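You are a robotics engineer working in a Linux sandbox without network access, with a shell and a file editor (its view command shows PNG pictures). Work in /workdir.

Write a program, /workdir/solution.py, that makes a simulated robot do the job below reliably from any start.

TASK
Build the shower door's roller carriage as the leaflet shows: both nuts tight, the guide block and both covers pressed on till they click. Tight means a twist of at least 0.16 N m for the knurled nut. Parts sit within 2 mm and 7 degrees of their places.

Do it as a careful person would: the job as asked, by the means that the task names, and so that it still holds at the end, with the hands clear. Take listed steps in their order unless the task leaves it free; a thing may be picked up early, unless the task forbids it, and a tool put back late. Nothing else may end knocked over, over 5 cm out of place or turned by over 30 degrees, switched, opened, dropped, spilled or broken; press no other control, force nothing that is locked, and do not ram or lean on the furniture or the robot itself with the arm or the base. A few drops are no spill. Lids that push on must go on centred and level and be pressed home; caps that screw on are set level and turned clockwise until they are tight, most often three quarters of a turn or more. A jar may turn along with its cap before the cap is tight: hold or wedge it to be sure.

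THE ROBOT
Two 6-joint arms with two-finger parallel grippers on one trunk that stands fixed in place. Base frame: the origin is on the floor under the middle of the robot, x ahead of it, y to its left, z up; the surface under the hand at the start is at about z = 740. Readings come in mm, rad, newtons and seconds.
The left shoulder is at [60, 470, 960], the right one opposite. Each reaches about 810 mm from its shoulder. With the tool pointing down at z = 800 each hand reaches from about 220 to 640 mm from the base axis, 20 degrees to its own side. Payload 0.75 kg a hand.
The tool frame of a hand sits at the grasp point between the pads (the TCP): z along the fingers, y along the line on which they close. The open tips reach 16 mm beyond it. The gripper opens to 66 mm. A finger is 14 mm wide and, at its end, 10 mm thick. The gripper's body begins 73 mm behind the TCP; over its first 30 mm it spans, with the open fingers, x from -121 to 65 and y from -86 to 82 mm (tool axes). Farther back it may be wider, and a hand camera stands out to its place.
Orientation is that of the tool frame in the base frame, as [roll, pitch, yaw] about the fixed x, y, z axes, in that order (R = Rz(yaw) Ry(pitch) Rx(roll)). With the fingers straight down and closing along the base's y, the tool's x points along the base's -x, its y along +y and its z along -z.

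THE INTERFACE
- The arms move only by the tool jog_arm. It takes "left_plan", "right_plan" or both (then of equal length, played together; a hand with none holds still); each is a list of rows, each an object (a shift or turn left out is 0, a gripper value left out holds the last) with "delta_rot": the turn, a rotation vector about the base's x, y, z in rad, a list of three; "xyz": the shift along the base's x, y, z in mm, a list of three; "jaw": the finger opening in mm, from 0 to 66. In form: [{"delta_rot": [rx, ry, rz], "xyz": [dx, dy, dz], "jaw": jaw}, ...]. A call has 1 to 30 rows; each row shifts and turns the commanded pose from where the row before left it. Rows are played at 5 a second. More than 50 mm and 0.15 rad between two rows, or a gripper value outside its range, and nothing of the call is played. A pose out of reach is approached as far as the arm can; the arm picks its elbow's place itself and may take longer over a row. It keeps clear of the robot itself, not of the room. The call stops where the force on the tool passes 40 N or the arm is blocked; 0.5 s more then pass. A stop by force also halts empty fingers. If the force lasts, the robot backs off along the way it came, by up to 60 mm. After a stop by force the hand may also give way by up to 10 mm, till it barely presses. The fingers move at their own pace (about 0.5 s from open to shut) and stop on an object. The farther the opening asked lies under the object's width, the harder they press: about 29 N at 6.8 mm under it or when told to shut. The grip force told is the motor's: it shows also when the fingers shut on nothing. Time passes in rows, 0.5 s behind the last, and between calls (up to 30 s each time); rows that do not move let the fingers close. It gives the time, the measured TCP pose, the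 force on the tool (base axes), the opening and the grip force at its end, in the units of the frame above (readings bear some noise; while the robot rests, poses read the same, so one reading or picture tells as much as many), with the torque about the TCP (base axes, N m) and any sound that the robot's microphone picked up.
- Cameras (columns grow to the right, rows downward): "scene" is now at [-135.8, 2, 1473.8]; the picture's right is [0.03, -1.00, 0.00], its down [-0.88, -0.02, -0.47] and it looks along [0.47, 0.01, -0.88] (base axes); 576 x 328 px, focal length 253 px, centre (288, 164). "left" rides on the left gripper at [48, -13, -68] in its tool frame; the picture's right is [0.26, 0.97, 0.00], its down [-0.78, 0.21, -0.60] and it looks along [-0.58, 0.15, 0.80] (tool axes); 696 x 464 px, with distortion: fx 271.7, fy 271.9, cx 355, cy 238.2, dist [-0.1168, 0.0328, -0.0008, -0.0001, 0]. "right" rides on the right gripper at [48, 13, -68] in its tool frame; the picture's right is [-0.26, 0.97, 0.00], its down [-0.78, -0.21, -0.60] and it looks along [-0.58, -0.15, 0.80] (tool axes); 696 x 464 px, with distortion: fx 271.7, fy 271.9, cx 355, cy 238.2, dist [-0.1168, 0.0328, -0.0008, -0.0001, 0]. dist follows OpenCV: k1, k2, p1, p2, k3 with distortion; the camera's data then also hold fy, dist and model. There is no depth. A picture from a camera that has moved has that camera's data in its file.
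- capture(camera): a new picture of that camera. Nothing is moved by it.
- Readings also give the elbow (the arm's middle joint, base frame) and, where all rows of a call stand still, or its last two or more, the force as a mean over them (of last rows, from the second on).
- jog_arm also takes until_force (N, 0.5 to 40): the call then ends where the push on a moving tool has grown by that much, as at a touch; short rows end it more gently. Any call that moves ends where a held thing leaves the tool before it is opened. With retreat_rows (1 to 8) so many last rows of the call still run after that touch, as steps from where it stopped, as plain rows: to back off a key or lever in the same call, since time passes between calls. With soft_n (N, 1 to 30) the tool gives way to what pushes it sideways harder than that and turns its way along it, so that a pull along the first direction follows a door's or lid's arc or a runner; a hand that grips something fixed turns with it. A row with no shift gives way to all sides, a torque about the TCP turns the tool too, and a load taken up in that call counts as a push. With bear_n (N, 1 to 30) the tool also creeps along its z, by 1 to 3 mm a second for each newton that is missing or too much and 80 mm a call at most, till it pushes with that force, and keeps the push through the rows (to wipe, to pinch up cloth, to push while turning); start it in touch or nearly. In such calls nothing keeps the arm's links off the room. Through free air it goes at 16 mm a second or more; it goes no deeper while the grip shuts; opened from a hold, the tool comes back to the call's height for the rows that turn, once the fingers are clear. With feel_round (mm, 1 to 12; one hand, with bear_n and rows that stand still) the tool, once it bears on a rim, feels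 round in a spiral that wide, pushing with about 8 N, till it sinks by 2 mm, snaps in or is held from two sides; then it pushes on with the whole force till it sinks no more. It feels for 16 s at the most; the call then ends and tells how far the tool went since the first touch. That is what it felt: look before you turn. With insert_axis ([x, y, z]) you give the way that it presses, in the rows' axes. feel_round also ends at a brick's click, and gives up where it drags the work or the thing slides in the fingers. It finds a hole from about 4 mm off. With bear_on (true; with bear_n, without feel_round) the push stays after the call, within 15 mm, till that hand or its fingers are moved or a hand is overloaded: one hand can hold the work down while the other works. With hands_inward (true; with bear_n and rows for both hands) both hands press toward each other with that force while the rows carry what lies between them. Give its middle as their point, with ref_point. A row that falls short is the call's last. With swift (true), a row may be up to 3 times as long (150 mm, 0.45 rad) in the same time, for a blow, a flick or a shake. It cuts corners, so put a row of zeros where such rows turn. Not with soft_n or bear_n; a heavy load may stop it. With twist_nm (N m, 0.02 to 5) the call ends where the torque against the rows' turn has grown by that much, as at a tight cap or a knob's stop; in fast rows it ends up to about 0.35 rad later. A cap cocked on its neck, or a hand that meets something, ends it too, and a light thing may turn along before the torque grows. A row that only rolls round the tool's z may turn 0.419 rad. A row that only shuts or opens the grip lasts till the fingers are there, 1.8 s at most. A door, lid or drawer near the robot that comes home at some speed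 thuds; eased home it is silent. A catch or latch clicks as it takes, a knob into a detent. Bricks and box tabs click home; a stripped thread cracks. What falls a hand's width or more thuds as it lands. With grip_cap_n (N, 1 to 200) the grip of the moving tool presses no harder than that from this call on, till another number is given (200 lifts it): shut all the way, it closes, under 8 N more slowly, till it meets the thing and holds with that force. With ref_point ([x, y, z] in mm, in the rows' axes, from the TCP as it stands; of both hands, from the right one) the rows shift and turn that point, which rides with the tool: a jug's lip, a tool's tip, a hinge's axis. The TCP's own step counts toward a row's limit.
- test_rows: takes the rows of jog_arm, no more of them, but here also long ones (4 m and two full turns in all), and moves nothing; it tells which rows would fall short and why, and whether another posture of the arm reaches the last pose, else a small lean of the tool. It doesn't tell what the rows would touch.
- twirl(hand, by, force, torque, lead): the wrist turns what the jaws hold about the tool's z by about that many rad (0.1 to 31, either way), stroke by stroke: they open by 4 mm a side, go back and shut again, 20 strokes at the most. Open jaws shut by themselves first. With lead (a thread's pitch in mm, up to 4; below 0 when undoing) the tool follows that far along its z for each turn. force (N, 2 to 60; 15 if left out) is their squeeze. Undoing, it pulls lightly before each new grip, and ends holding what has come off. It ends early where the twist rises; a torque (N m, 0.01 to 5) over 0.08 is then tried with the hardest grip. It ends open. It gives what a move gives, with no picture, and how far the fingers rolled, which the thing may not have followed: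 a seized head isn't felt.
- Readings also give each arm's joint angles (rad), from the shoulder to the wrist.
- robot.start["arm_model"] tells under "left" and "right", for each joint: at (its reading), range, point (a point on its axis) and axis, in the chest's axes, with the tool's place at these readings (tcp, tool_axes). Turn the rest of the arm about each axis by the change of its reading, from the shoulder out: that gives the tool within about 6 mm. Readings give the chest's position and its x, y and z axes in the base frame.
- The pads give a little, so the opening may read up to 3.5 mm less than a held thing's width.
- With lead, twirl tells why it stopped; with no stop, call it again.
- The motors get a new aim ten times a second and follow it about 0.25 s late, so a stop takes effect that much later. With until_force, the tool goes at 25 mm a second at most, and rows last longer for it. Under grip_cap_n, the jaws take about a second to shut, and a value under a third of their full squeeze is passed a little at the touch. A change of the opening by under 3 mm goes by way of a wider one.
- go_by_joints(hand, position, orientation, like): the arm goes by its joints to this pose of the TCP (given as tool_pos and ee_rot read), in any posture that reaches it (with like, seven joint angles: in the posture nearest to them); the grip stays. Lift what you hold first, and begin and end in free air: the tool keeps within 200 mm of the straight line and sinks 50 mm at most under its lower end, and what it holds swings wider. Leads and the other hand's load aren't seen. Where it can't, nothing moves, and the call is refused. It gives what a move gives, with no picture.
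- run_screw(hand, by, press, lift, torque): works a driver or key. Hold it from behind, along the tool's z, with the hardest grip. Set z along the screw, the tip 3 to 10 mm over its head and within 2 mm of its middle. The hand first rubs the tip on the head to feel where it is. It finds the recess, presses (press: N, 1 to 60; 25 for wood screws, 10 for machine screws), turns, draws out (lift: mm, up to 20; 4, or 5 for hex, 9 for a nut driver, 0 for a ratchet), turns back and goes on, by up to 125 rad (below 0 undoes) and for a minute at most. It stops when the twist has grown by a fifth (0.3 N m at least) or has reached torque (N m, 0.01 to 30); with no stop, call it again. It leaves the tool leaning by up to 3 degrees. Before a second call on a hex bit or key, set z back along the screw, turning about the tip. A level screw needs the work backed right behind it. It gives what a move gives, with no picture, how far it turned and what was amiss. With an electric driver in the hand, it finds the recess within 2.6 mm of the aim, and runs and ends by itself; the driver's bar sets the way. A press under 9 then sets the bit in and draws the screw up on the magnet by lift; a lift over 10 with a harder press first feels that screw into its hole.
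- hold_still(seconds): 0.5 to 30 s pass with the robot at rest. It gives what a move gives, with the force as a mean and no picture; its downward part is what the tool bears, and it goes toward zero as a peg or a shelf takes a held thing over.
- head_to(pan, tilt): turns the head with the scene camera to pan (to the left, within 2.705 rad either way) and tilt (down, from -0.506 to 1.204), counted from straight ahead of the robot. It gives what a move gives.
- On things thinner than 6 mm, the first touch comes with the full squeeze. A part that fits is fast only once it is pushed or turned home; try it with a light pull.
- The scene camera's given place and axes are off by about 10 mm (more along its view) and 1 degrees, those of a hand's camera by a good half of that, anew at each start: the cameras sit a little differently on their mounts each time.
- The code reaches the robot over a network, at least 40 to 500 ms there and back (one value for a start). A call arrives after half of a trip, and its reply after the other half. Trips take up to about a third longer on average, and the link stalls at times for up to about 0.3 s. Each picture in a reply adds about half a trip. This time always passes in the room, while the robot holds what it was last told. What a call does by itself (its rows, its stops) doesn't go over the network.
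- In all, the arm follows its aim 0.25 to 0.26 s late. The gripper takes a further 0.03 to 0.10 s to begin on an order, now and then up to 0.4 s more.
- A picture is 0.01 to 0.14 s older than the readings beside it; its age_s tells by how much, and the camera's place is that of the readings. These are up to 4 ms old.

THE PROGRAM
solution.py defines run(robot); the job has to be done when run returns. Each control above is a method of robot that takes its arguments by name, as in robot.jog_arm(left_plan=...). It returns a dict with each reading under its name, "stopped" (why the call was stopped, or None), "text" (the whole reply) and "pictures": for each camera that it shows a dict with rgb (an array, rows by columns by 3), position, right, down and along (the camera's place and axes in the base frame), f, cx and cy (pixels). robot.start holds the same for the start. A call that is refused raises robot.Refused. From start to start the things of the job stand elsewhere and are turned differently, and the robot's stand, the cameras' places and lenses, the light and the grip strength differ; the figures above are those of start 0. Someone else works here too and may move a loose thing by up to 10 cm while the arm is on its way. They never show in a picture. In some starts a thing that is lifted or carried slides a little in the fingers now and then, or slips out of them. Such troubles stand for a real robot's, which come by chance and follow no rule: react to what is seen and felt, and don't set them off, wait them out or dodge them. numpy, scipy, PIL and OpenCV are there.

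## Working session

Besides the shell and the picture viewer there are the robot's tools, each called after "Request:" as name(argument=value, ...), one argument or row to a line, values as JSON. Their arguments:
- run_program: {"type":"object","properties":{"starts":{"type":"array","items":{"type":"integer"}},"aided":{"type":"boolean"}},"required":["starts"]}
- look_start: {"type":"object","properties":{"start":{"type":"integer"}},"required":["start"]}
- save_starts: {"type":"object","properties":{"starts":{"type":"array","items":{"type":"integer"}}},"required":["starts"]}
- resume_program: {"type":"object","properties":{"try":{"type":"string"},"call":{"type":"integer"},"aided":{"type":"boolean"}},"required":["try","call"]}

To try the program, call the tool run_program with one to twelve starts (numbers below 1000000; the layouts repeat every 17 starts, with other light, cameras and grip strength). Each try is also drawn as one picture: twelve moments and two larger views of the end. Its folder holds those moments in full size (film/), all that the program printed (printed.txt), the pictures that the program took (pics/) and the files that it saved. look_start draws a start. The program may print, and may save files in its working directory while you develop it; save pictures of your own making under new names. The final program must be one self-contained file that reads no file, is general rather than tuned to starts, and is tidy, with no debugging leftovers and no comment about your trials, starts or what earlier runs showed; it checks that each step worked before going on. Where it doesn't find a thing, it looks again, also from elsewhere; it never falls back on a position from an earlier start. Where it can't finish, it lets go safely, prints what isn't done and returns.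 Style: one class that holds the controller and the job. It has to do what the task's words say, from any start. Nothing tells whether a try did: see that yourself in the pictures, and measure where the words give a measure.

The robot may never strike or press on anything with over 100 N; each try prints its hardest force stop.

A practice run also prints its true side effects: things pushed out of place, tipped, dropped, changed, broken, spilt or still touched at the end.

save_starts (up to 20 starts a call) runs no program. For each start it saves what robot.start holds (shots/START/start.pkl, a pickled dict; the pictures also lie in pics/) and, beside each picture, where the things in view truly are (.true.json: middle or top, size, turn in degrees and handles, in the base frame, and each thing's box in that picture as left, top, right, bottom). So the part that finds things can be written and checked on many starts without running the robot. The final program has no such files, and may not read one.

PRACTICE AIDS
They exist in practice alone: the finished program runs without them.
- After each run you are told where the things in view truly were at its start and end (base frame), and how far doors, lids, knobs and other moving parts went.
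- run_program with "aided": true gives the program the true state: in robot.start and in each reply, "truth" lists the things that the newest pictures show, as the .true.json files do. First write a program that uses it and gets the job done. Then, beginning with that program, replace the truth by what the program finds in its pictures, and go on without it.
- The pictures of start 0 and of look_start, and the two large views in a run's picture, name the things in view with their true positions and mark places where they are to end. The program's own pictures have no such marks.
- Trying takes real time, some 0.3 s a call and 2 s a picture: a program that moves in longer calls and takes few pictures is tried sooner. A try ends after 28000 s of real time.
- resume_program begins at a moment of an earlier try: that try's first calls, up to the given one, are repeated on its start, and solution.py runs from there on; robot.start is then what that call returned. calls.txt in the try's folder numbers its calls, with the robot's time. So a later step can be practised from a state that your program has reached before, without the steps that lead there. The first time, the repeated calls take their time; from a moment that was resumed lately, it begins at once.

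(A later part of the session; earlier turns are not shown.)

Request:
run_program(
  starts=[2,4,6,7,8,9,11,12,13,14,15,16],
  aided=true,
)

```text
start 2: the program ran to its end; ended at 1110 s after 568 calls; force stops 0; side effects: none; picture: runs/023_start2/film.png
truly, at the start (base frame, mm): carriage plate middle [396.0, -48.0, 768.0], turned 8.0 degrees; spacer ring middle [237.0, 5.0, 745.0], turned -22.0 degrees; ball bearing middle [550.0, 113.0, 747.0], turned 35.0 degrees; grooved wheel middle [427.0, 218.0, 749.0], turned 180.0 degrees; spacer ring middle [398.0, -334.0, 745.0], turned 157.0 degrees; ball bearing middle [348.0, 30.0, 747.0], turned 104.0 degrees; grooved wheel middle [431.0, -204.0, 749.0], turned -96.0 degrees; knurled nut middle [547.0, -64.0, 747.0], turned -157.0 degrees; axle cover middle [452.0, -135.0, 750.0], turned -70.0 degrees; knurled nut middle [417.0, 109.0, 747.0], turned 65.0 degrees; axle cover middle [559.0, -215.0, 750.0], turned 79.0 degrees; guide block middle [245.0, -209.0, 753.0], turned 134.0 degrees; leaflet middle [722.0, -27.0, 873.0], turned -87.0 degrees
truly, at the end (base frame, mm): carriage plate middle [390.0, -62.0, 768.0], turned 4.0 degrees; grooved wheel middle [441.0, -56.0, 768.0], turned -65.0 degrees; ball bearing middle [339.0, -64.0, 767.0], turned 175.0 degrees; grooved wheel middle [338.0, -64.0, 768.0], turned -100.0 degrees; axle cover middle [442.0, -57.0, 789.0], turned -15.0 degrees; knurled nut middle [338.0, -64.0, 781.0], turned 4.0 degrees; axle cover middle [338.0, -64.0, 789.0], turned 167.0 degrees; guide block middle [391.0, -78.0, 763.0], turned 94.0 degrees
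] spot cover True m0.65 s1.00 [ 0.46 -0.05] in tool [ 1.27 -1.79 24.04]
[528] settle 1 [-2.2   0.91 -0.97] -> [ 1.07  0.43 -0.7 ]
[529] shut True [ 4.41  0.   24.64] tilt 1.0 w 33.9 g 21.4
[532] held cover m0.83 [ 4.05 -0.26 24.47] [-0.36 -0.26 -0.16  0.08 -0.66 -0.01] w 33.9
[532] plate ['m0.62 s0.98', 'm0.62 s0.98'] [-0.13 -0.21 -0.23 -0.5  -0.33  0.05]
[534] held cover m0.80 [ 4.02 -0.3  24.37] [-0.03 -0.04 -0.1   0.1  -0.35 -0.  ] w 33.9
[538]   peck off [ 1.36  1.29 -1.38] Fz 14.0 true [ 2.87 -0.37] foot 48 tilt 0 plate [390.0, -61.0] 4.0
[538]   wiggle off [ 1.36  1.29 -1.38]
[541]   peck off [ 1.   -1.01 -2.67] Fz 11.7 true [ 1.87 -2.37] foot 45 tilt 5 plate [390.0, -61.0] 4.0
[541]   wiggle off [ 1.   -1.01 -2.67]
[543]   peck off [-0.68  0.6  -5.96] Fz 6.1 true [ 0.87 -0.37] foot 41 tilt 6 plate [390.0, -61.0] 4.0
[543] enter cover True 9
[544] heard: snap
[544]   press 4.0 at [-1.09  1.04 36.53] Fz 11.9 w 34.0 true [0.87 0.63] foot 38 tilt 2 plate [390.0, -62.0] 4.0
[548] plate ['m0.69 s1.00', 'm0.69 s1.00'] [-0.52 -0.39 -0.18 -0.63 -0.52  0.15]
[548] INSPECT cover True -> True foot 38.5 there calls 1 true [-0.13  1.63] foot 39 tilt 0 plate [390.0, -62.0] 4.0
[548] checkpoint ==== cover t=1072.2
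[548] plan cover right [ 478.34 -203.46] yaw 0.00 lean 0.00 gap 47.1 -> (52.0, 0.0) yaw 0.79 gap 11.5
[550] spot cover True m0.94 s1.00 [-0.24  0.41] in tool [ 3.32  2.87 61.09]
[553] spot cover True m0.77 s1.00 [ 0.46 -0.07] in tool [ 1.69 -1.49 25.11]
[554] settle 1 [-1.78  0.61  0.1 ] -> [ 0.08 -0.4   0.13]
[555] shut True [ 3.2   0.   25.27] tilt 0.8 w 34.2 g 20.6
[558] held cover m0.82 [ 2.55 -0.16 25.2 ] [-0.66 -0.16 -0.08  0.12 -0.23  0.  ] w 34.2
[558] plate ['m0.60 s0.84', 'm0.60 s0.84'] [ 0.04  0.02  0.41 -0.03 -0.26  0.25]
[560] held cover m0.91 [ 2.64 -0.28 25.09] [ 0.09 -0.13 -0.11  0.22  0.    0.02] w 34.2
[561]   peck off [-0.21 -0.19 -5.8 ] Fz 7.5 true [0.13 0.37] foot 41 tilt 7 plate [390.0, -62.0] 4.0
[561] enter cover True 1
[562]   press 4.0 at [-0.03  0.94 37.21] Fz 9.1 w 34.2 true [0.13 1.37] foot 37 tilt 6 plate [390.0, -62.0] 4.0
[562]   wiggle off [ -0.03   0.94 -10.79]
[563] heard: snap
[563]   press 6.0 at [ 0.31  0.67 36.69] Fz 15.8 w 34.2 true [0.13 1.37] foot 38 tilt 3 plate [390.0, -62.0] 4.0
[567] plate ['m0.64 s1.00', 'm0.64 s1.00'] [-0.07  0.32 -0.51 -0.49 -0.4   0.03]
[567] INSPECT cover True -> True foot 38.5 there calls 1 true [0.13 1.37] foot 39 tilt 0 plate [390.0, -62.0] 4.0
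The carriage is built.
calls 568 cpu 150

start 4: the program ran to its end; ended at 1078 s after 537 calls; force stops 0; side effects: none; picture: runs/023_start4/film.png
truly, at the start (base frame, mm): carriage plate middle [288.0, 65.0, 768.0], turned -87.0 degrees; spacer ring middle [478.0, 14.0, 745.0], turned -8.0 degrees; ball bearing middle [335.0, 254.0, 747.0], turned 145.0 degrees; grooved wheel middle [392.0, 36.0, 749.0], turned -62.0 degrees; spacer ring middle [430.0, -142.0, 745.0], turned 13.0 degrees; ball bearing middle [490.0, 114.0, 747.0], turned 92.0 degrees; grooved wheel middle [501.0, -112.0, 749.0], turned -5.0 degrees; axle cover middle [430.0, 137.0, 750.0], turned -78.0 degrees; knurled nut middle [298.0, 189.0, 747.0], turned 15.0 degrees; axle cover middle [274.0, -225.0, 750.0], turned 45.0 degrees; guide block middle [223.0, -50.0, 753.0], turned -103.0 degrees; leaflet middle [677.0, 14.0, 873.0], turned -92.0 degrees
truly, at the end (base frame, mm): carriage plate middle [281.0, 63.0, 768.0], turned -88.0 degrees; grooved wheel middle [280.0, 116.0, 768.0], turned -142.0 degrees; grooved wheel middle [284.0, 11.0, 768.0], turned 101.0 degrees; knurled nut middle [284.0, 11.0, 781.0], turned -4.0 degrees; axle cover middle [280.0, 115.0, 789.0], turned -94.0 degrees; axle cover middle [284.0, 11.0, 789.0], turned 76.0 degrees; guide block middle [265.0, 63.0, 763.0], turned 92.0 degrees
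ghten True [0.22, 0.05, 0.28, 0.47, 0.25, 0.22, 0.08] nut rel 84.0
[496] plate ['m0.62 s0.90', 'm0.63 s0.90', 'm0.63 s0.90'] [-0.14 -0.24  0.08  0.01 -0.56 -0.33]
[496] INSPECT nut True -> True foot 34.0 there calls 1 true [ 1.19 -0.03] foot 34 tilt 0 plate [281.0, 64.0] -88.0
[496] checkpoint ==== cover t=995.3
[496] plan cover left [427.46 136.15] yaw 0.00 lean 0.00 gap 62.0 -> (-52.0, 0.0) yaw 0.00 gap 14.0
[500] spot cover True m0.96 s1.00 [-0.41 -0.36] in tool [-1.84 -0.85 56.74]
[503] spot cover True m0.71 s1.00 [ 0.11 -0.12] in tool [ 3.6  -0.8  25.04]
[504] shut True [ 3.33 -0.   24.64] tilt 0.2 w 33.9 g 28.9
[507] held cover m0.94 [ 3.66  0.13 24.59] [ 0.33  0.13 -0.05 -0.01  0.66  0.  ] w 33.9
[507] plate ['m0.75 s0.52', 'm0.74 s0.52'] [-0.88  0.25  0.15  0.25  0.06  0.25]
[509] held cover m0.94 [ 3.76  0.11 24.54] [ 0.09 -0.02 -0.05  0.01  0.16 -0.  ] w 33.9
[512]   peck off [-0.63  0.31 -4.83] Fz 6.9 true [-0.19  0.03] foot 44 tilt 0 plate [281.0, 64.0] -88.0
[512] enter cover True 3
[513] heard: snap
[513]   press 4.0 at [ 0.65 -0.18 37.9 ] Fz 15.1 w 33.9 true [0.81 0.03] foot 39 tilt 0 plate [281.0, 64.0] -88.0
[517] plate ['m0.73 s0.80', 'm0.73 s0.80'] [-0.3  -1.2  -0.36 -0.4   0.48 -0.17]
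[517] INSPECT cover True -> True foot 38.5 there calls 1 true [0.81 0.03] foot 39 tilt 0 plate [281.0, 64.0] -88.0
[517] checkpoint ==== cover t=1038.1
[517] plan cover right [ 268.13 -224.7 ] yaw -0.26 lean 0.00 gap 18.6 -> (52.0, 0.0) yaw 0.00 gap 15.8
[520] spot cover True m0.50 s1.00 [0.68 0.37] in tool [ 6.61 -0.67 62.3 ]
[522] settle 1 [2.18 4.01 0.56] -> [ 0.29 -0.36  0.21]
[524] spot cover True m0.54 s1.00 [0.41 0.  ] in tool [ 2.98 -0.56 25.42]
[525] shut True [ 3.04 -0.   24.91] tilt 0.1 w 33.9 g 28.5
[528] held cover m0.59 [ 3.76 -0.11 25.01] [ 0.71 -0.11  0.09  0.11  0.34 -0.02] w 33.9
[528] plate ['m0.71 s0.58', 'm0.70 s0.58'] [ 0.18  0.68  0.7  -0.37  0.2  -0.11]
[530] held cover m0.70 [ 3.84  0.02 25.04] [ 0.09  0.13  0.03  0.28 -0.2  -0.03] w 33.9
[531]   peck off [-0.13 -0.38 -9.55] Fz 4.1 true [ 1.19 -1.03] foot 39 tilt 1 plate [281.0, 64.0] -88.0
[531] enter cover True 1
[532] heard: snap
[532]   press 4.0 at [ 0.18  0.37 37.39] Fz 18.3 w 33.9 true [ 1.19 -0.03] foot 39 tilt 0 plate [281.0, 64.0] -88.0
[536] plate ['m0.63 s0.74', 'm0.63 s0.74'] [-0.36 -1.12  0.91 -0.78  0.1  -0.02]
[536] INSPECT cover True -> True foot 38.5 there calls 1 true [ 1.19 -0.03] foot 39 tilt 0 plate [281.0, 63.0] -88.0
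The carriage is built.
calls 537 cpu 138

start 6: the program ran to its end; ended at 1160 s after 558 calls; force stops 0; side effects: none; picture: runs/023_start6/film.png
truly, at the start (base frame, mm): carriage plate middle [321.0, 155.0, 768.0], turned 107.0 degrees; spacer ring middle [497.0, 187.0, 745.0], turned 116.0 degrees; ball bearing middle [376.0, 286.0, 747.0], turned 96.0 degrees; grooved wheel middle [325.0, 393.0, 749.0], turned -158.0 degrees; spacer ring middle [369.0, -33.0, 745.0], turned 97.0 degrees; ball bearing middle [442.0, 240.0, 747.0], turned -30.0 degrees; grooved wheel middle [255.0, -78.0, 749.0], turned 170.0 degrees; knurled nut middle [500.0, -225.0, 747.0], turned 85.0 degrees; axle cover middle [564.0, 267.0, 750.0], turned -10.0 degrees; knurled nut middle [465.0, -67.0, 747.0], turned -82.0 degrees; axle cover middle [524.0, -2.0, 750.0], turned -123.0 degrees; guide block middle [322.0, -89.0, 753.0], turned 17.0 degrees
truly, at the end (base frame, mm): carriage plate middle [316.0, 164.0, 768.0], turned 104.0 degrees; grooved wheel middle [303.0, 214.0, 768.0], turned -178.0 degrees; grooved wheel middle [327.0, 113.0, 768.0], turned 107.0 degrees; axle cover middle [303.0, 214.0, 789.0], turned -5.0 degrees; axle cover middle [327.0, 113.0, 789.0], turned -131.0 degrees; guide block middle [332.0, 167.0, 763.0], turned -76.0 degrees
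 s1.00'] [ 0.43 -0.28 -0.37  0.41 -0.39  0.11]
[515] held cover m0.91 [ 4.22  0.39 26.08] [ 0.19 -0.02 -0.01 -0.02  0.29 -0.  ] w 34.4
[517]   peck off [-0.67  0.57 -4.88] Fz 5.3 true [-1.3   0.33] foot 44 tilt 0 plate [316.0, 163.0] 103.0
[517] enter cover True 2
[518] heard: snap
[518]   press 4.0 at [-0.12  0.25 37.48] Fz 17.0 w 34.4 true [-0.42 -0.46] foot 39 tilt 0 plate [316.0, 164.0] 104.0
[522] plate ['m0.67 s0.67', 'm0.67 s0.67'] [ 1.13 -0.2  -1.62 -0.21 -0.87 -0.03]
[522] INSPECT cover True -> True foot 38.5 there calls 1 true [-0.42 -0.46] foot 39 tilt 0 plate [316.0, 164.0] 104.0
[522] checkpoint ==== cover t=1086.1
[522] plan cover left [522.49   1.42] yaw 0.00 lean 0.36 gap 61.0 -> [450.  84.] yaw 0.00 gap 27.3
[524] spot cover True m0.94 s1.00 [ 0.61 -1.21] in tool [-3.97 -1.58 56.35]
[524] new parts [('ring', array([685.96, -23.81]), 0.11)]
[527] spot cover True m0.90 s1.00 [0.54 0.2 ] in tool [ 3.7   1.   25.27]
[530] settle 3 [-2.36  1.01 -1.79] -> [-0.83  0.63 -1.12]
[531] shut True [ 7.02 -0.   25.06] tilt 20.5 w 33.9 g 21.1
[534] held cover m0.90 [ 5.81  0.38 25.01] [-1.21  0.38 -0.05 -0.11 -0.3   0.67] w 33.9
[534] new parts [('cover', array([616.8 ,  17.36]), 0.17), ('cover', array([591.56,  30.8 ]), 0.17), ('cover', array([613.31, -73.88]), 0.09), ('ring', array([665.36,   4.13]), 0.11)]
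[539] checkpoint ==== cover t=1121.1
[539] plan cover left [450.39  83.15] yaw 0.00 lean 0.00 gap 39.5 -> (-52.0, 0.0) yaw 0.00 gap 18.6
[541] spot cover True m0.94 s1.00 [-1.21  0.74] in tool [ 3.03 -0.54 59.31]
[541] new parts [('block', array([672.03,  51.57]), 0.16)]
[544] spot cover True m0.75 s1.00 [0.07 0.07] in tool [ 1.85 -0.22 24.85]
[545] shut True [ 1.69 -0.   24.36] tilt 0.3 w 34.0 g 21.3
[548] held cover m0.97 [ 1.84  0.25 24.49] [ 0.15  0.25  0.13 -0.04  0.53  0.  ] w 34.0
[548] plate ['m0.72 s0.65', 'm0.73 s0.65'] [-1.72  0.29 -0.16  0.18 -0.11 -0.19]
[550] held cover m0.97 [ 1.79  0.31 24.56] [-0.04  0.05  0.07 -0.1   0.1   0.01] w 34.0
[552]   peck off [-0.17  0.27 -5.19] Fz 4.6 true [-1.58 -0.54] foot 43 tilt 0 plate [316.0, 164.0] 104.0
[552] enter cover True 2
[553] heard: snap
[553]   press 4.0 at [ 0.61 -0.29 37.84] Fz 16.0 w 34.0 true [-1.58 -0.54] foot 39 tilt 0 plate [316.0, 164.0] 104.0
[557] plate ['m0.67 s0.78', 'm0.67 s0.78'] [ 0.13  0.36 -0.4   0.09 -0.18 -0.01]
[557] INSPECT cover True -> True foot 38.5 there calls 1 true [-1.58 -0.54] foot 39 tilt 0 plate [316.0, 164.0] 104.0
The carriage is built.
calls 558 cpu 143

start 7: the program ran to its end; ended at 1245 s after 600 calls; force stops 0; side effects: none; picture: runs/023_start7/film.png
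truly, at the start (base frame, mm): carriage plate middle [458.0, 111.0, 768.0], turned 170.0 degrees; spacer ring middle [342.0, 200.0, 745.0], turned -174.0 degrees; ball bearing middle [439.0, 34.0, 747.0], turned 64.0 degrees; grooved wheel middle [419.0, 202.0, 749.0], turned -99.0 degrees; spacer ring middle [377.0, -237.0, 745.0], turned -41.0 degrees; ball bearing middle [380.0, -370.0, 747.0], turned 177.0 degrees; grooved wheel middle [261.0, -251.0, 749.0], turned 180.0 degrees; knurled nut middle [384.0, -320.0, 747.0], turned 113.0 degrees; axle cover middle [344.0, -84.0, 750.0], turned -178.0 degrees; knurled nut middle [535.0, -25.0, 747.0], turned -1.0 degrees; axle cover middle [271.0, 41.0, 750.0], turned 71.0 degrees; guide block middle [412.0, -175.0, 753.0], turned -94.0 degrees; leaflet middle [724.0, 19.0, 873.0], turned -91.0 degrees
truly, at the end (base frame, mm): carriage plate middle [451.0, 119.0, 768.0], turned 171.0 degrees; grooved wheel middle [399.0, 127.0, 768.0], turned 30.0 degrees; grooved wheel middle [502.0, 109.0, 768.0], turned -145.0 degrees; axle cover middle [502.0, 109.0, 789.0], turned 153.0 degrees; axle cover middle [400.0, 126.0, 789.0], turned 29.0 degrees; guide block middle [454.0, 134.0, 763.0], turned -99.0 degrees

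[549] shut True [ 1.36  0.   24.75] tilt 0.3 w 33.6 g 28.6
[552] held cover m0.41 [ 3.91 -0.54 24.78] [ 2.55 -0.54  0.03 -0.18  0.13  0.  ] w 33.3
[552] plate ['m0.72 s0.85', 'm0.72 s0.85'] [-0.31  0.56  0.83  0.06 -0.11  0.3 ]
[554] held cover m0.39 [ 3.91 -0.54 24.78] [-0.28  0.12 -0.   -0.11  0.1  -0.02] w 33.3
[557] heard: snap
[557]   peck off [-1.03  0.83 -7.05] Fz 5.2 true [ 0.36 -0.13] foot 39 tilt 0 plate [451.0, 118.0] 171.0
[557] enter cover True 3
[558]   press 4.0 at [-0.83  0.62 40.44] Fz 17.7 w 33.3 true [ 0.36 -0.13] foot 39 tilt 0 plate [451.0, 118.0] 171.0
[562] plate ['m0.76 s0.62', 'm0.76 s0.62'] [ 0.47  0.14 -0.17  0.79 -0.14  0.08]
[562] INSPECT cover True -> True foot 38.5 there calls 1 true [ 0.36 -0.13] foot 39 tilt 0 plate [451.0, 118.0] 171.0
[562] checkpoint ==== cover t=1158.9
[562] plan cover right [341.52 -86.15] yaw 0.00 lean 0.00 gap 77.4 -> [306. -24.] yaw 0.00 gap 15.8
[565] spot cover True m0.85 s1.00 [0.34 0.78] in tool [-3.85  1.25 48.57]
[567] settle 1 [-1.99 -1.36 -5.66] -> [ 1.73  0.5  -3.05]
[569] spot cover True m0.77 s1.00 [-0.08  0.04] in tool [ 4.64  0.71 23.74]
[570] settle 1 [ 1.42  1.   -1.26] -> [ 0.15  0.17 -1.15]
[571] shut True [ 3.25  0.   24.08] tilt 0.5 w 34.0 g 30.2
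[574] held cover m0.72 [ 3.    0.08 23.9 ] [-0.25  0.08 -0.18  0.26 -0.55  0.02] w 34.0
[579] checkpoint ==== cover t=1200.3
[579] plan cover left [307.46 -23.67] yaw 0.00 lean 0.00 gap 39.4 -> (-52.0, 0.0) yaw -1.05 gap 11.5
[582] spot cover True m0.96 s1.00 [ 0.64 -1.56] in tool [-3.82  0.19 53.02]
[585] spot cover True m0.75 s1.00 [ 0.03 -0.08] in tool [ 6.57 -0.78 28.33]
[587] settle 2 [ 2.15 -2.64  3.38] -> [ 0.45 -0.85 -0.1 ]
[588] shut True [ 2.8   0.   24.53] tilt 0.6 w 33.7 g 29.0
[591] held cover m0.77 [ 3.76  0.19 24.67] [ 0.97  0.19  0.13 -0.2   0.42 -0.06] w 33.7
[591] plate ['m0.71 s0.69', 'm0.72 s0.69'] [-0.79 -0.17  0.95  0.14  0.01 -0.37]
[593] held cover m0.82 [ 3.81  0.31 24.69] [ 0.05  0.12  0.02 -0.12  0.23 -0.02] w 33.7
[594]   peck off [-0.3  -0.03 -8.57] Fz 5.0 true [-0.36 -0.87] foot 40 tilt 1 plate [451.0, 118.0] 171.0
[594] enter cover True 1
[595] heard: snap
[595]   press 4.0 at [ 0.46 -0.57 37.5 ] Fz 15.4 w 33.7 true [-0.36 -0.87] foot 39 tilt 0 plate [451.0, 118.0] 171.0
[599] plate ['m0.69 s0.99', 'm0.69 s0.99'] [-0.16  0.69  0.4   0.88  0.06  0.4 ]
[599] INSPECT cover True -> True foot 38.5 there calls 1 true [-0.36 -1.87] foot 39 tilt 0 plate [451.0, 119.0] 171.0
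The carriage is built.
calls 600 cpu 168

start 8: the program ran to its end; ended at 1311 s after 649 calls; force stops 0; side effects: none; picture: runs/023_start8/film.png
truly, at the start (base frame, mm): carriage plate middle [475.0, 91.0, 768.0], turned 177.0 degrees; spacer ring middle [592.0, 189.0, 745.0], turned 155.0 degrees; ball bearing middle [417.0, -68.0, 747.0], turned -8.0 degrees; grooved wheel middle [505.0, 192.0, 749.0], turned 109.0 degrees; spacer ring middle [420.0, -6.0, 745.0], turned 168.0 degrees; ball bearing middle [540.0, -273.0, 747.0], turned 120.0 degrees; grooved wheel middle [443.0, -186.0, 749.0], turned 110.0 degrees; knurled nut middle [481.0, -56.0, 747.0], turned 50.0 degrees; axle cover middle [646.0, 126.0, 750.0], turned 21.0 degrees; knurled nut middle [330.0, 8.0, 747.0], turned -66.0 degrees; axle cover middle [339.0, 199.0, 750.0], turned -95.0 degrees; guide block middle [570.0, -90.0, 753.0], turned -176.0 degrees
truly, at the end (base frame, mm): carriage plate middle [443.0, 122.0, 768.0], turned -180.0 degrees; grooved wheel middle [391.0, 120.0, 768.0], turned 32.0 degrees; grooved wheel middle [495.0, 122.0, 768.0], turned -46.0 degrees; axle cover middle [495.0, 121.0, 789.0], turned -63.0 degrees; axle cover middle [391.0, 121.0, 789.0], turned -112.0 degrees; guide block middle [443.0, 138.0, 763.0], turned -89.0 degrees
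]
[600] spot cover True m0.67 s1.00 [ 0.34 -0.11] in tool [ 3.03 -0.03 27.  ]
[601] shut True [ 3.26  0.   26.81] tilt 0.1 w 34.2 g 21.0
[604] held cover m0.83 [ 3.26  0.42 26.77] [-0.    0.42 -0.04 -0.16  0.23  0.  ] w 34.2
[604] plate ['m0.70 s0.82', 'm0.70 s0.82'] [ 0.35 -0.16  0.28  0.19 -0.41  0.06]
[606] held cover m0.69 [ 3.28  0.42 26.76] [ 0.02  0.   -0.01 -0.27 -0.2   0.03] w 34.2
[608]   peck off [-0.29  0.08 -5.79] Fz 4.2 true [-1. -1.] foot 42 tilt 1 plate [444.0, 122.0] -180.0
[608] enter cover True 2
[609] heard: snap
[609]   press 4.0 at [ 0.2  -0.17 38.7 ] Fz 9.8 w 34.2 true [ 0. -2.] foot 39 tilt 0 plate [444.0, 122.0] -180.0
[613] plate ['m0.68 s0.61', 'm0.68 s0.61'] [-0.34  0.5   0.21  0.56 -0.3  -0.27]
[613] INSPECT cover True -> True foot 38.5 there calls 1 true [ 0. -2.] foot 39 tilt 0 plate [443.0, 122.0] -180.0
[613] checkpoint ==== cover t=1235.4
[613] plan cover left [651.3  120.61] yaw 0.00 lean 0.60 gap 30.4 -> [522.06 216.  ] yaw -0.52 gap 42.2
[615] spot cover True m0.81 s1.00 [-0.17 -0.69] in tool [ 4.57 -3.51 68.63]
[618] settle 2 [-4.4   2.27 -5.86] -> [-0.65  0.26 -2.57]
[620] spot cover True m0.88 s1.00 [ 0.36 -0.07] in tool [ 7.9  -2.15 27.26]
[621] settle 1 [-0.86  2.79  0.3 ] -> [0.8  0.15 2.04]
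[622] shut True [11.17 -0.   26.26] tilt 33.1 w 34.1 g 20.6
[625] held cover m0.85 [11.11  0.5  26.21] [-0.06  0.5  -0.05 -0.1  -0.27  1.23] w 34.1
[630] checkpoint ==== cover t=1271.4
[630] plan cover left [523.84 215.54] yaw 0.00 lean 0.00 gap 26.0 -> (-52.0, 0.0) yaw -0.79 gap 11.5
[632] spot cover True m0.60 s1.00 [-1.05  2.09] in tool [ 3.58  1.76 59.8 ]
[635] spot cover True m0.60 s1.00 [0.35 0.19] in tool [ 2.54  1.37 25.98]
[636] shut True [ 2.09  0.   25.08] tilt 0.1 w 34.3 g 21.5
[639] held cover m0.71 [ 2.57  0.3  25.13] [ 0.48  0.3   0.04 -0.32  0.35 -0.  ] w 34.3
[639] plate ['m0.63 s0.68', 'm0.63 s0.68'] [ 0.08 -0.16  0.54  0.07 -0.35 -0.03]
[641] held cover m0.83 [ 2.57  0.44 25.18] [-0.01  0.15  0.05 -0.27  0.38 -0.01] w 34.3
[643]   peck off [-0.39  0.47 -5.16] Fz 5.1 true [0. 0.] foot 43 tilt 2 plate [443.0, 122.0] -180.0
[643] enter cover True 2
[644] heard: snap
[644]   press 4.0 at [-0.08 -0.26 37.31] Fz 14.0 w 34.3 true [ 0. -1.] foot 38 tilt 1 plate [443.0, 122.0] -180.0
[648] plate ['m0.63 s0.95', 'm0.63 s0.95'] [-1.05  0.61  0.26  0.73  0.02  0.2 ]
[648] INSPECT cover True -> True foot 38.5 there calls 1 true [ 0. -1.] foot 39 tilt 0 plate [443.0, 122.0] -180.0
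The carriage is built.
calls 649 cpu 175

start 9: the program ran to its end; ended at 1189 s after 537 calls; force stops 0; side effects: none; picture: runs/023_start9/film.png
truly, at the start (base frame, mm): carriage plate middle [365.0, -19.0, 768.0], turned 10.0 degrees; spacer ring middle [566.0, 291.0, 745.0], turned 158.0 degrees; ball bearing middle [350.0, 184.0, 747.0], turned 145.0 degrees; grooved wheel middle [299.0, 102.0, 749.0], turned -64.0 degrees; spacer ring middle [557.0, 182.0, 745.0], turned 49.0 degrees; ball bearing middle [339.0, -263.0, 747.0], turned -93.0 degrees; grooved wheel middle [358.0, -135.0, 749.0], turned 159.0 degrees; knurled nut middle [554.0, -160.0, 747.0], turned -26.0 degrees; axle cover middle [495.0, 172.0, 750.0], turned 20.0 degrees; knurled nut middle [645.0, 195.0, 747.0], turned 102.0 degrees; axle cover middle [498.0, 8.0, 750.0], turned -164.0 degrees; guide block middle [506.0, -158.0, 753.0], turned -172.0 degrees; leaflet middle [746.0, -55.0, 873.0], turned -91.0 degrees
truly, at the end (base frame, mm): carriage plate middle [362.0, -26.0, 768.0], turned -2.0 degrees; grooved wheel middle [310.0, -23.0, 768.0], turned 67.0 degrees; ball bearing middle [414.0, -27.0, 767.0], turned 14.0 degrees; grooved wheel middle [413.0, -28.0, 768.0], turned 78.0 degrees; knurled nut middle [414.0, -27.0, 781.0], turned -89.0 degrees; axle cover middle [310.0, -23.0, 789.0], turned -40.0 degrees; axle cover middle [414.0, -27.0, 789.0], turned -99.0 degrees; guide block middle [361.0, -42.0, 763.0], turned -92.0 degrees
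r True m0.48 s1.00 [0.84 0.47] in tool [ 0.73  2.1  23.01]
[486] settle 1 [-2.87 -0.53 -1.99] -> [ 0.39  1.   -2.03]
[487] shut True [ 3.78 -0.   23.36] tilt 0.8 w 33.9 g 23.7
[490] held cover m0.68 [ 2.88  0.61 23.11] [-0.9   0.61 -0.24 -0.04 -0.59  0.01] w 33.9
[490] plate ['m0.62 s0.95', 'm0.62 s0.95'] [ 0.95 -0.5  -1.74 -0.49 -0.31  0.02]
[492] held cover m0.71 [ 2.74  0.74 22.86] [-0.14  0.13 -0.26 -0.17 -0.64 -0.02] w 33.9
[496]   peck off [-0.6   0.22 -8.4 ] Fz 3.6 true [-0.03  1.19] foot 40 tilt 1 plate [362.0, -25.0] -2.0
[496] enter cover True 4
[497] heard: snap
[497]   press 4.0 at [-0.27 -0.06 37.28] Fz 12.3 w 33.9 true [-0.03  0.19] foot 39 tilt 0 plate [362.0, -25.0] -2.0
[501] plate ['m0.67 s0.97', 'm0.67 s0.97'] [-0.86  0.12 -1.64 -0.25 -0.2   0.1 ]
[501] INSPECT cover True -> True foot 38.5 there calls 1 true [-0.03  0.19] foot 39 tilt 0 plate [362.0, -25.0] -2.0
[501] checkpoint ==== cover t=1104.9
[501] plan cover right [496.72   2.96] yaw -0.26 lean 0.36 gap 13.1 -> [ 488.23 -132.  ] yaw 0.00 gap 37.9
[504] spot cover True m0.65 s1.00 [-0.75  0.17] in tool [-2.83 -0.58 58.32]
[504] new parts [('cover', array([700.25,   8.66]), 0.18)]
[507] spot cover True m0.73 s1.00 [0.33 0.14] in tool [ 6.    0.6  25.79]
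[508] shut True [ 7.78  0.   25.54] tilt 20.0 w 34.2 g 23.5
[511] held cover m0.94 [ 7.71  0.21 25.66] [-0.08  0.21  0.11 -0.02  0.9   0.12] w 34.2
[516] checkpoint ==== cover t=1142.4
[516] plan cover right [ 489.79 -131.57] yaw 0.00 lean 0.00 gap 34.0 -> (52.0, 0.0) yaw 0.79 gap 11.5
[518] spot cover True m0.60 s1.00 [ 0.12 -0.96] in tool [ 1.52  0.78 56.14]
[521] spot cover True m0.50 s1.00 [-0.02  0.27] in tool [ 2.7   1.36 26.99]
[522] shut True [ 2.41  0.   26.3 ] tilt 0.2 w 34.1 g 23.3
[525] held cover m0.65 [ 2.9   0.36 26.44] [ 0.49  0.36  0.14  0.26  0.78 -0.04] w 34.1
[525] plate ['m0.67 s0.81', 'm0.67 s0.81'] [-0.45  0.39  0.58 -0.12  0.32 -0.03]
[527] held cover m0.94 [ 2.91  0.08 26.6 ] [ 0.01 -0.28  0.16 -0.14  0.6  -0.08] w 34.1
[531]   peck off [-0.25 -1.47 -8.24] Fz 4.4 true [-0.97  0.81] foot 40 tilt 0 plate [362.0, -26.0] -2.0
[531] enter cover True 4
[532] heard: snap
[532]   press 4.0 at [ 0.37 -0.72 38.11] Fz 17.8 w 34.1 true [0.03 0.81] foot 39 tilt 0 plate [362.0, -26.0] -2.0
[536] plate ['m0.65 s0.85', 'm0.66 s0.85'] [-0.26 -1.25 -0.17 -0.17  0.09 -0.55]
[536] INSPECT cover True -> True foot 38.5 there calls 1 true [0.03 0.81] foot 39 tilt 0 plate [362.0, -26.0] -2.0
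The carriage is built.
calls 537 cpu 140

start 11: the program ran to its end; ended at 1043 s after 547 calls; force stops 0; side effects: none; picture: runs/023_start11/film.png
truly, at the start (base frame, mm): carriage plate middle [389.0, -6.0, 768.0], turned -91.0 degrees; spacer ring middle [476.0, -70.0, 745.0], turned 96.0 degrees; ball bearing middle [545.0, 81.0, 747.0], turned -31.0 degrees; grooved wheel middle [515.0, 209.0, 749.0], turned -93.0 degrees; spacer ring middle [392.0, 139.0, 745.0], turned -94.0 degrees; ball bearing middle [321.0, 111.0, 747.0], turned 176.0 degrees; grooved wheel middle [439.0, -178.0, 749.0], turned -23.0 degrees; knurled nut middle [469.0, 151.0, 747.0], turned -2.0 degrees; axle cover middle [352.0, 213.0, 750.0], turned 23.0 degrees; knurled nut middle [583.0, -86.0, 747.0], turned 156.0 degrees; axle cover middle [316.0, -71.0, 750.0], turned 35.0 degrees; guide block middle [490.0, 22.0, 753.0], turned -166.0 degrees; leaflet middle [728.0, -86.0, 873.0], turned -89.0 degrees
truly, at the end (base frame, mm): carriage plate middle [385.0, -5.0, 768.0], turned -91.0 degrees; grooved wheel middle [387.0, 48.0, 768.0], turned -99.0 degrees; grooved wheel middle [386.0, -57.0, 768.0], turned -117.0 degrees; axle cover middle [387.0, 47.0, 789.0], turned 87.0 degrees; knurled nut middle [386.0, -57.0, 781.0], turned 96.0 degrees; axle cover middle [386.0, -57.0, 789.0], turned -16.0 degrees; guide block middle [369.0, -5.0, 763.0], turned -91.0 degrees
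 0.24, 0.2] nut rel 186.0
[503] plate ['m0.68 s0.82', 'm0.70 s0.82', 'm0.70 s0.82'] [ 0.49  0.06 -0.22  0.38 -0.07 -0.15]
[503] INSPECT nut True -> True foot 34.0 there calls 1 true [1. 0.] foot 34 tilt 0 plate [385.0, -5.0] -90.0
[503] checkpoint ==== cover t=958.4
[503] plan cover left [349.41 215.91] yaw 0.00 lean 0.00 gap 66.0 -> (-52.0, 0.0) yaw 1.31 gap 14.3
[506] spot cover True m0.85 s1.00 [ 0.72 -1.19] in tool [ 0.31 -2.41 56.66]
[509] spot cover True m0.81 s1.00 [0.27 0.42] in tool [ 3.54 -1.47 25.46]
[510] shut True [ 3.4  -0.   24.88] tilt 0.3 w 34.1 g 21.2
[513] held cover m0.97 [ 3.51  0.75 24.98] [0.11 0.75 0.1  0.14 0.82 0.01] w 34.1
[513] plate ['m0.61 s0.51', 'm0.61 s0.51'] [-0.63  0.01  0.72  0.38  0.92  0.3 ]
[515] held cover m0.85 [ 3.67  0.67 25.02] [ 0.16 -0.08  0.04  0.17  0.23 -0.03] w 34.1
[519]   peck off [ 0.05  0.55 -8.63] Fz 4.3 true [1. 0.] foot 40 tilt 1 plate [385.0, -5.0] -90.0
[519] enter cover True 4
[520] heard: snap
[520]   press 4.0 at [ 0.84 -0.05 37.53] Fz 16.7 w 34.1 true [2. 0.] foot 39 tilt 0 plate [385.0, -5.0] -90.0
[524] plate ['m0.65 s0.83', 'm0.67 s0.83'] [ 0.27  0.01  1.44 -0.19  0.63 -0.06]
[524] INSPECT cover True -> True foot 38.5 there calls 1 true [2. 0.] foot 39 tilt 0 plate [385.0, -5.0] -90.0
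[524] checkpoint ==== cover t=999.0
[524] plan cover right [315.47 -69.54] yaw -0.52 lean 0.00 gap 17.2 -> (52.0, 0.0) yaw -1.31 gap 14.4
[527] spot cover True m0.69 s1.00 [0.41 0.38] in tool [-3.37  3.7  51.49]
[530] spot cover True m0.67 s1.00 [0.08 0.12] in tool [ 3.56 -0.49 24.89]
[531] shut True [ 3.43 -0.   24.59] tilt 0.1 w 34.0 g 20.6
[534] held cover m0.71 [ 3.8  -0.14 24.58] [ 0.36 -0.14 -0.   -0.12 -0.31  0.01] w 33.8
[534] plate ['m0.67 s0.44', 'm0.67 s0.44'] [-0.44 -0.1   0.78  0.28  0.05  0.57]
[536] held cover m0.87 [ 3.63 -0.21 24.66] [-0.16 -0.07  0.08 -0.2   0.35 -0.02] w 33.9
[538]   peck off [-0.31  1.22 -0.79] Fz 11.9 true [0. 2.] foot 47 tilt 2 plate [385.0, -5.0] -90.0
[538]   wiggle off [-0.31  1.22 -0.79]
[541]   peck off [-0.6  -1.32 -8.86] Fz 5.0 true [0. 0.] foot 39 tilt 2 plate [385.0, -5.0] -90.0
[541] enter cover True 5
[542] heard: snap
[542]   press 4.0 at [ 0.08 -0.87 37.43] Fz 16.8 w 33.8 true [1. 0.] foot 39 tilt 0 plate [385.0, -5.0] -90.0
[546] plate ['m0.63 s0.72', 'm0.63 s0.72'] [-0.21 -0.04 -0.04  0.35  0.31 -0.55]
[546] INSPECT cover True -> True foot 38.5 there calls 1 true [ 1.91 -0.01] foot 39 tilt 0 plate [385.0, -5.0] -91.0
The carriage is built.
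calls 547 cpu 141

start 12: the program ran to its end; ended at 1050 s after 527 calls; force stops 0; side effects: none; picture: runs/023_start12/film.png
truly, at the start (base frame, mm): carriage plate middle [285.0, -6.0, 768.0], turned 122.0 degrees; spacer ring middle [441.0, 10.0, 745.0], turned 170.0 degrees; ball bearing middle [518.0, 266.0, 747.0], turned 43.0 degrees; grooved wheel middle [531.0, 1.0, 749.0], turned 52.0 degrees; spacer ring middle [340.0, -289.0, 745.0], turned -83.0 degrees; ball bearing middle [429.0, 83.0, 747.0], turned 99.0 degrees; grooved wheel middle [326.0, -227.0, 749.0], turned 111.0 degrees; knurled nut middle [401.0, -41.0, 747.0], turned 16.0 degrees; axle cover middle [366.0, 136.0, 750.0], turned 19.0 degrees; knurled nut middle [316.0, 275.0, 747.0], turned -179.0 degrees; axle cover middle [435.0, -112.0, 750.0], turned 22.0 degrees; guide block middle [421.0, -321.0, 753.0], turned -128.0 degrees
truly, at the end (base frame, mm): carriage plate middle [280.0, -8.0, 768.0], turned 118.0 degrees; grooved wheel middle [255.0, 39.0, 768.0], turned 74.0 degrees; grooved wheel middle [303.0, -53.0, 768.0], turned 129.0 degrees; axle cover middle [255.0, 38.0, 789.0], turned 60.0 degrees; axle cover middle [303.0, -54.0, 789.0], turned 37.0 degrees; guide block middle [294.0, 0.0, 763.0], turned 27.0 degrees
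.0] 118.0
[478] checkpoint ==== cover t=954.0
[478] plan cover right [ 440.2  -111.82] yaw 0.00 lean 0.00 gap 42.0 -> (-52.0, 0.0) yaw 0.00 gap 18.1
[481] spot cover True m0.90 s1.00 [0.93 0.72] in tool [-6.65 -2.22 50.95]
[484] spot cover True m0.77 s1.00 [-0.44 -0.11] in tool [ 4.05  1.76 24.75]
[485] settle 1 [ 1.9  -0.51 -0.24] -> [-0.25  0.08 -0.27]
[486] shut True [ 2.58 -0.   24.74] tilt 0.6 w 34.2 g 30.1
[489] held cover m0.91 [ 2.38 -0.07 24.79] [-0.2  -0.07  0.04  0.22  0.67  0.02] w 34.2
[489] plate ['m0.69 s0.98', 'm0.69 s0.98'] [-0.41 -0.79  1.21  0.25  0.42 -0.11]
[491] held cover m0.90 [ 2.51 -0.09 24.77] [ 0.13 -0.02 -0.02  0.29  0.17 -0.02] w 34.2
[495]   peck off [-0.33  0.9  -0.18] Fz 13.5 true [-2.41 -0.09] foot 48 tilt 0 plate [280.0, -7.0] 118.0
[495]   wiggle off [-0.33  0.9  -0.18]
[498]   peck off [ 0.65 -0.54 -4.89] Fz 7.4 true [-1.41 -2.09] foot 43 tilt 2 plate [280.0, -7.0] 118.0
[498] enter cover True 7
[499] heard: snap
[499]   press 4.0 at [ 0.94 -0.13 38.13] Fz 14.9 w 34.2 true [-1.41 -0.09] foot 38 tilt 2 plate [280.0, -8.0] 118.0
[503] plate ['m0.59 s0.61', 'm0.59 s0.61'] [ 0.27 -0.24  1.13  0.04 -0.12 -0.1 ]
[503] INSPECT cover True -> True foot 38.5 there calls 1 true [-1.41 -0.09] foot 39 tilt 0 plate [280.0, -8.0] 118.0
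[503] checkpoint ==== cover t=1003.5
[503] plan cover left [371.96 137.08] yaw 0.00 lean 0.00 gap 48.5 -> (52.0, 0.0) yaw 1.05 gap 18.7
[506] spot cover True m0.94 s1.00 [-0.02 -0.75] in tool [-2.79  1.43 55.03]
[508] settle 1 [ 2.67 -2.13 -0.73] -> [ 1.01 -2.23  0.96]
[510] spot cover True m0.77 s1.00 [-0.05  0.07] in tool [ 5.64 -1.3  26.76]
[511] settle 1 [ 2.58 -0.92  1.8 ] -> [-0.16  0.79  1.88]
[512] shut True [ 2.09 -0.   26.99] tilt 0.6 w 33.7 g 29.2
[515] held cover m0.88 [ 1.71  0.37 26.97] [-0.38  0.37 -0.02 -0.22  0.28 -0.02] w 33.7
[515] plate ['m0.60 s0.99', 'm0.60 s0.99'] [ 0.06  0.18  0.22  0.28 -0.36 -0.18]
[517] held cover m0.81 [ 1.84  0.29 26.94] [ 0.13 -0.08 -0.04  0.01 -0.11  0.01] w 33.7
[521]   peck off [ 0.31  0.84 -5.82] Fz 5.4 true [-0.59  1.09] foot 43 tilt 1 plate [280.0, -8.0] 118.0
[521] enter cover True 4
[522] heard: snap
[522]   press 4.0 at [ 0.52  0.18 37.69] Fz 15.1 w 33.7 true [-0.59  0.09] foot 39 tilt 0 plate [280.0, -8.0] 118.0
[526] plate ['m0.69 s0.71', 'm0.69 s0.71'] [ 0.65 -0.04 -1.63  0.28 -0.5  -0.54]
[526] INSPECT cover True -> True foot 38.5 there calls 1 true [-0.59  0.09] foot 39 tilt 0 plate [280.0, -8.0] 118.0
The carriage is built.
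calls 527 cpu 133

start 13: the program ran to its end; ended at 1335 s after 550 calls; force stops 0; side effects: none; picture: runs/023_start13/film.png
truly, at the start (base frame, mm): carriage plate middle [414.0, 7.0, 768.0], turned -167.0 degrees; spacer ring middle [456.0, -87.0, 745.0], turned -58.0 degrees; ball bearing middle [423.0, 99.0, 747.0], turned 33.0 degrees; grooved wheel middle [548.0, 251.0, 749.0], turned 88.0 degrees; spacer ring middle [451.0, -226.0, 745.0], turned 95.0 degrees; ball bearing middle [523.0, 145.0, 747.0], turned 88.0 degrees; grooved wheel middle [613.0, -268.0, 749.0], turned -135.0 degrees; knurled nut middle [433.0, -280.0, 747.0], turned -123.0 degrees; axle cover middle [515.0, -103.0, 750.0], turned -84.0 degrees; knurled nut middle [497.0, -200.0, 747.0], turned 124.0 degrees; axle cover middle [351.0, -155.0, 750.0], turned 88.0 degrees; guide block middle [533.0, -370.0, 753.0], turned -87.0 degrees
truly, at the end (base frame, mm): carriage plate middle [366.0, 24.0, 768.0], turned -149.0 degrees; grooved wheel middle [411.0, 50.0, 768.0], turned 142.0 degrees; grooved wheel middle [322.0, -3.0, 768.0], turned 9.0 degrees; axle cover middle [322.0, -3.0, 789.0], turned -32.0 degrees; axle cover middle [411.0, 51.0, 789.0], turned 72.0 degrees; guide block middle [358.0, 38.0, 763.0], turned -150.0 degrees
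0.17 25.22] [ 0.39  0.17 -0.    0.17  0.26  0.01] w 34.1
[501] plate ['m0.67 s0.87', 'm0.68 s0.87'] [ 0.94 -0.   -0.21  0.37 -0.2  -0.31]
[503] held cover m0.81 [ 3.31  0.07 25.18] [ 0.11 -0.09 -0.04  0.22  0.22  0.01] w 34.1
[506]   peck off [-0.66 -0.19 -7.08] Fz 4.5 true [-0.43 -1.22] foot 41 tilt 0 plate [367.0, 24.0] -149.0
[506] enter cover True 3
[507] heard: snap
[507]   press 4.0 at [-0.37  0.4  38.42] Fz 16.7 w 34.1 true [-0.43 -0.22] foot 39 tilt 0 plate [367.0, 24.0] -149.0
[511] plate ['m0.75 s0.56', 'm0.77 s0.56'] [-0.04 -0.41 -1.05  0.03 -0.08 -0.55]
[511] INSPECT cover True -> True foot 38.5 there calls 1 true [-0.43 -1.22] foot 39 tilt 0 plate [367.0, 24.0] -149.0
[511] checkpoint ==== cover t=1232.2
[511] plan cover left [ 353.56 -153.12] yaw 0.00 lean 0.60 gap 17.7 -> [363.56 132.  ] yaw -0.79 gap 42.2
[514] spot cover True m0.65 s1.00 [0.7  0.49] in tool [-2.87  3.37 64.16]
[516] settle 1 [-0.24  3.8  -5.68] -> [ 0.18  1.23 -3.54]
[518] spot cover True m0.71 s1.00 [ 0.43 -0.67] in tool [ 7.55 -0.78 26.18]
[519] settle 1 [-0.13  2.13 -0.85] -> [-0.98 -0.53 -1.45]
[520] shut True [10.36  0.   23.95] tilt 33.2 w 33.8 g 29.8
[523] held cover m0.84 [10.6   0.28 23.96] [ 0.25  0.28  0.02 -0.07  0.16  0.82] w 33.8
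[528] checkpoint ==== cover t=1281.6
[528] plan cover left [365.43 131.13] yaw 0.00 lean 0.00 gap 34.3 -> (-52.0, 0.0) yaw 0.26 gap 15.5
[530] spot cover True m0.67 s1.00 [-0.17  0.93] in tool [ 2.69  2.22 60.49]
[533] spot cover True m0.52 s1.00 [-0.15  0.24] in tool [ 1.77  0.91 23.93]
[534] shut True [ 2.3   0.   23.43] tilt 0.1 w 33.9 g 29.4
[537] held cover m0.73 [ 2.03 -0.16 23.46] [-0.27 -0.16  0.03 -0.06 -0.06  0.01] w 33.9
[537] plate ['m0.55 s0.52', 'm0.55 s0.52'] [-0.09  0.01 -0.64  0.05  0.09  0.53]
[539] held cover m0.73 [ 1.89 -0.11 23.56] [-0.14  0.05  0.1  -0.08  0.44  0.  ] w 33.9
[542]   peck off [ 1.17 -1.47  1.55] Fz 10.8 true [ 1.43 -2.78] foot 48 tilt 0 plate [367.0, 24.0] -149.0
[542]   wiggle off [ 1.17 -1.47  1.55]
[544] heard: snap
[544]   peck off [-0.84  1.61 -8.4 ] Fz 2.9 true [ 0.43 -0.78] foot 39 tilt 0 plate [366.0, 25.0] -149.0
[544] enter cover True 5
[545]   press 4.0 at [-0.46  1.49 39.31] Fz 19.4 w 33.9 true [ 0.43 -0.78] foot 39 tilt 0 plate [366.0, 25.0] -149.0
[549] plate ['m0.58 s0.80', 'm0.59 s0.80'] [-0.56  0.39 -1.41  0.35  0.45  1.07]
[549] INSPECT cover True -> True foot 38.5 there calls 1 true [0.43 0.22] foot 39 tilt 0 plate [366.0, 24.0] -149.0
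The carriage is built.
calls 550 cpu 145

start 14: the program ran to its end; ended at 1320 s after 592 calls; force stops 0; side effects: none; picture: runs/023_start14/film.png
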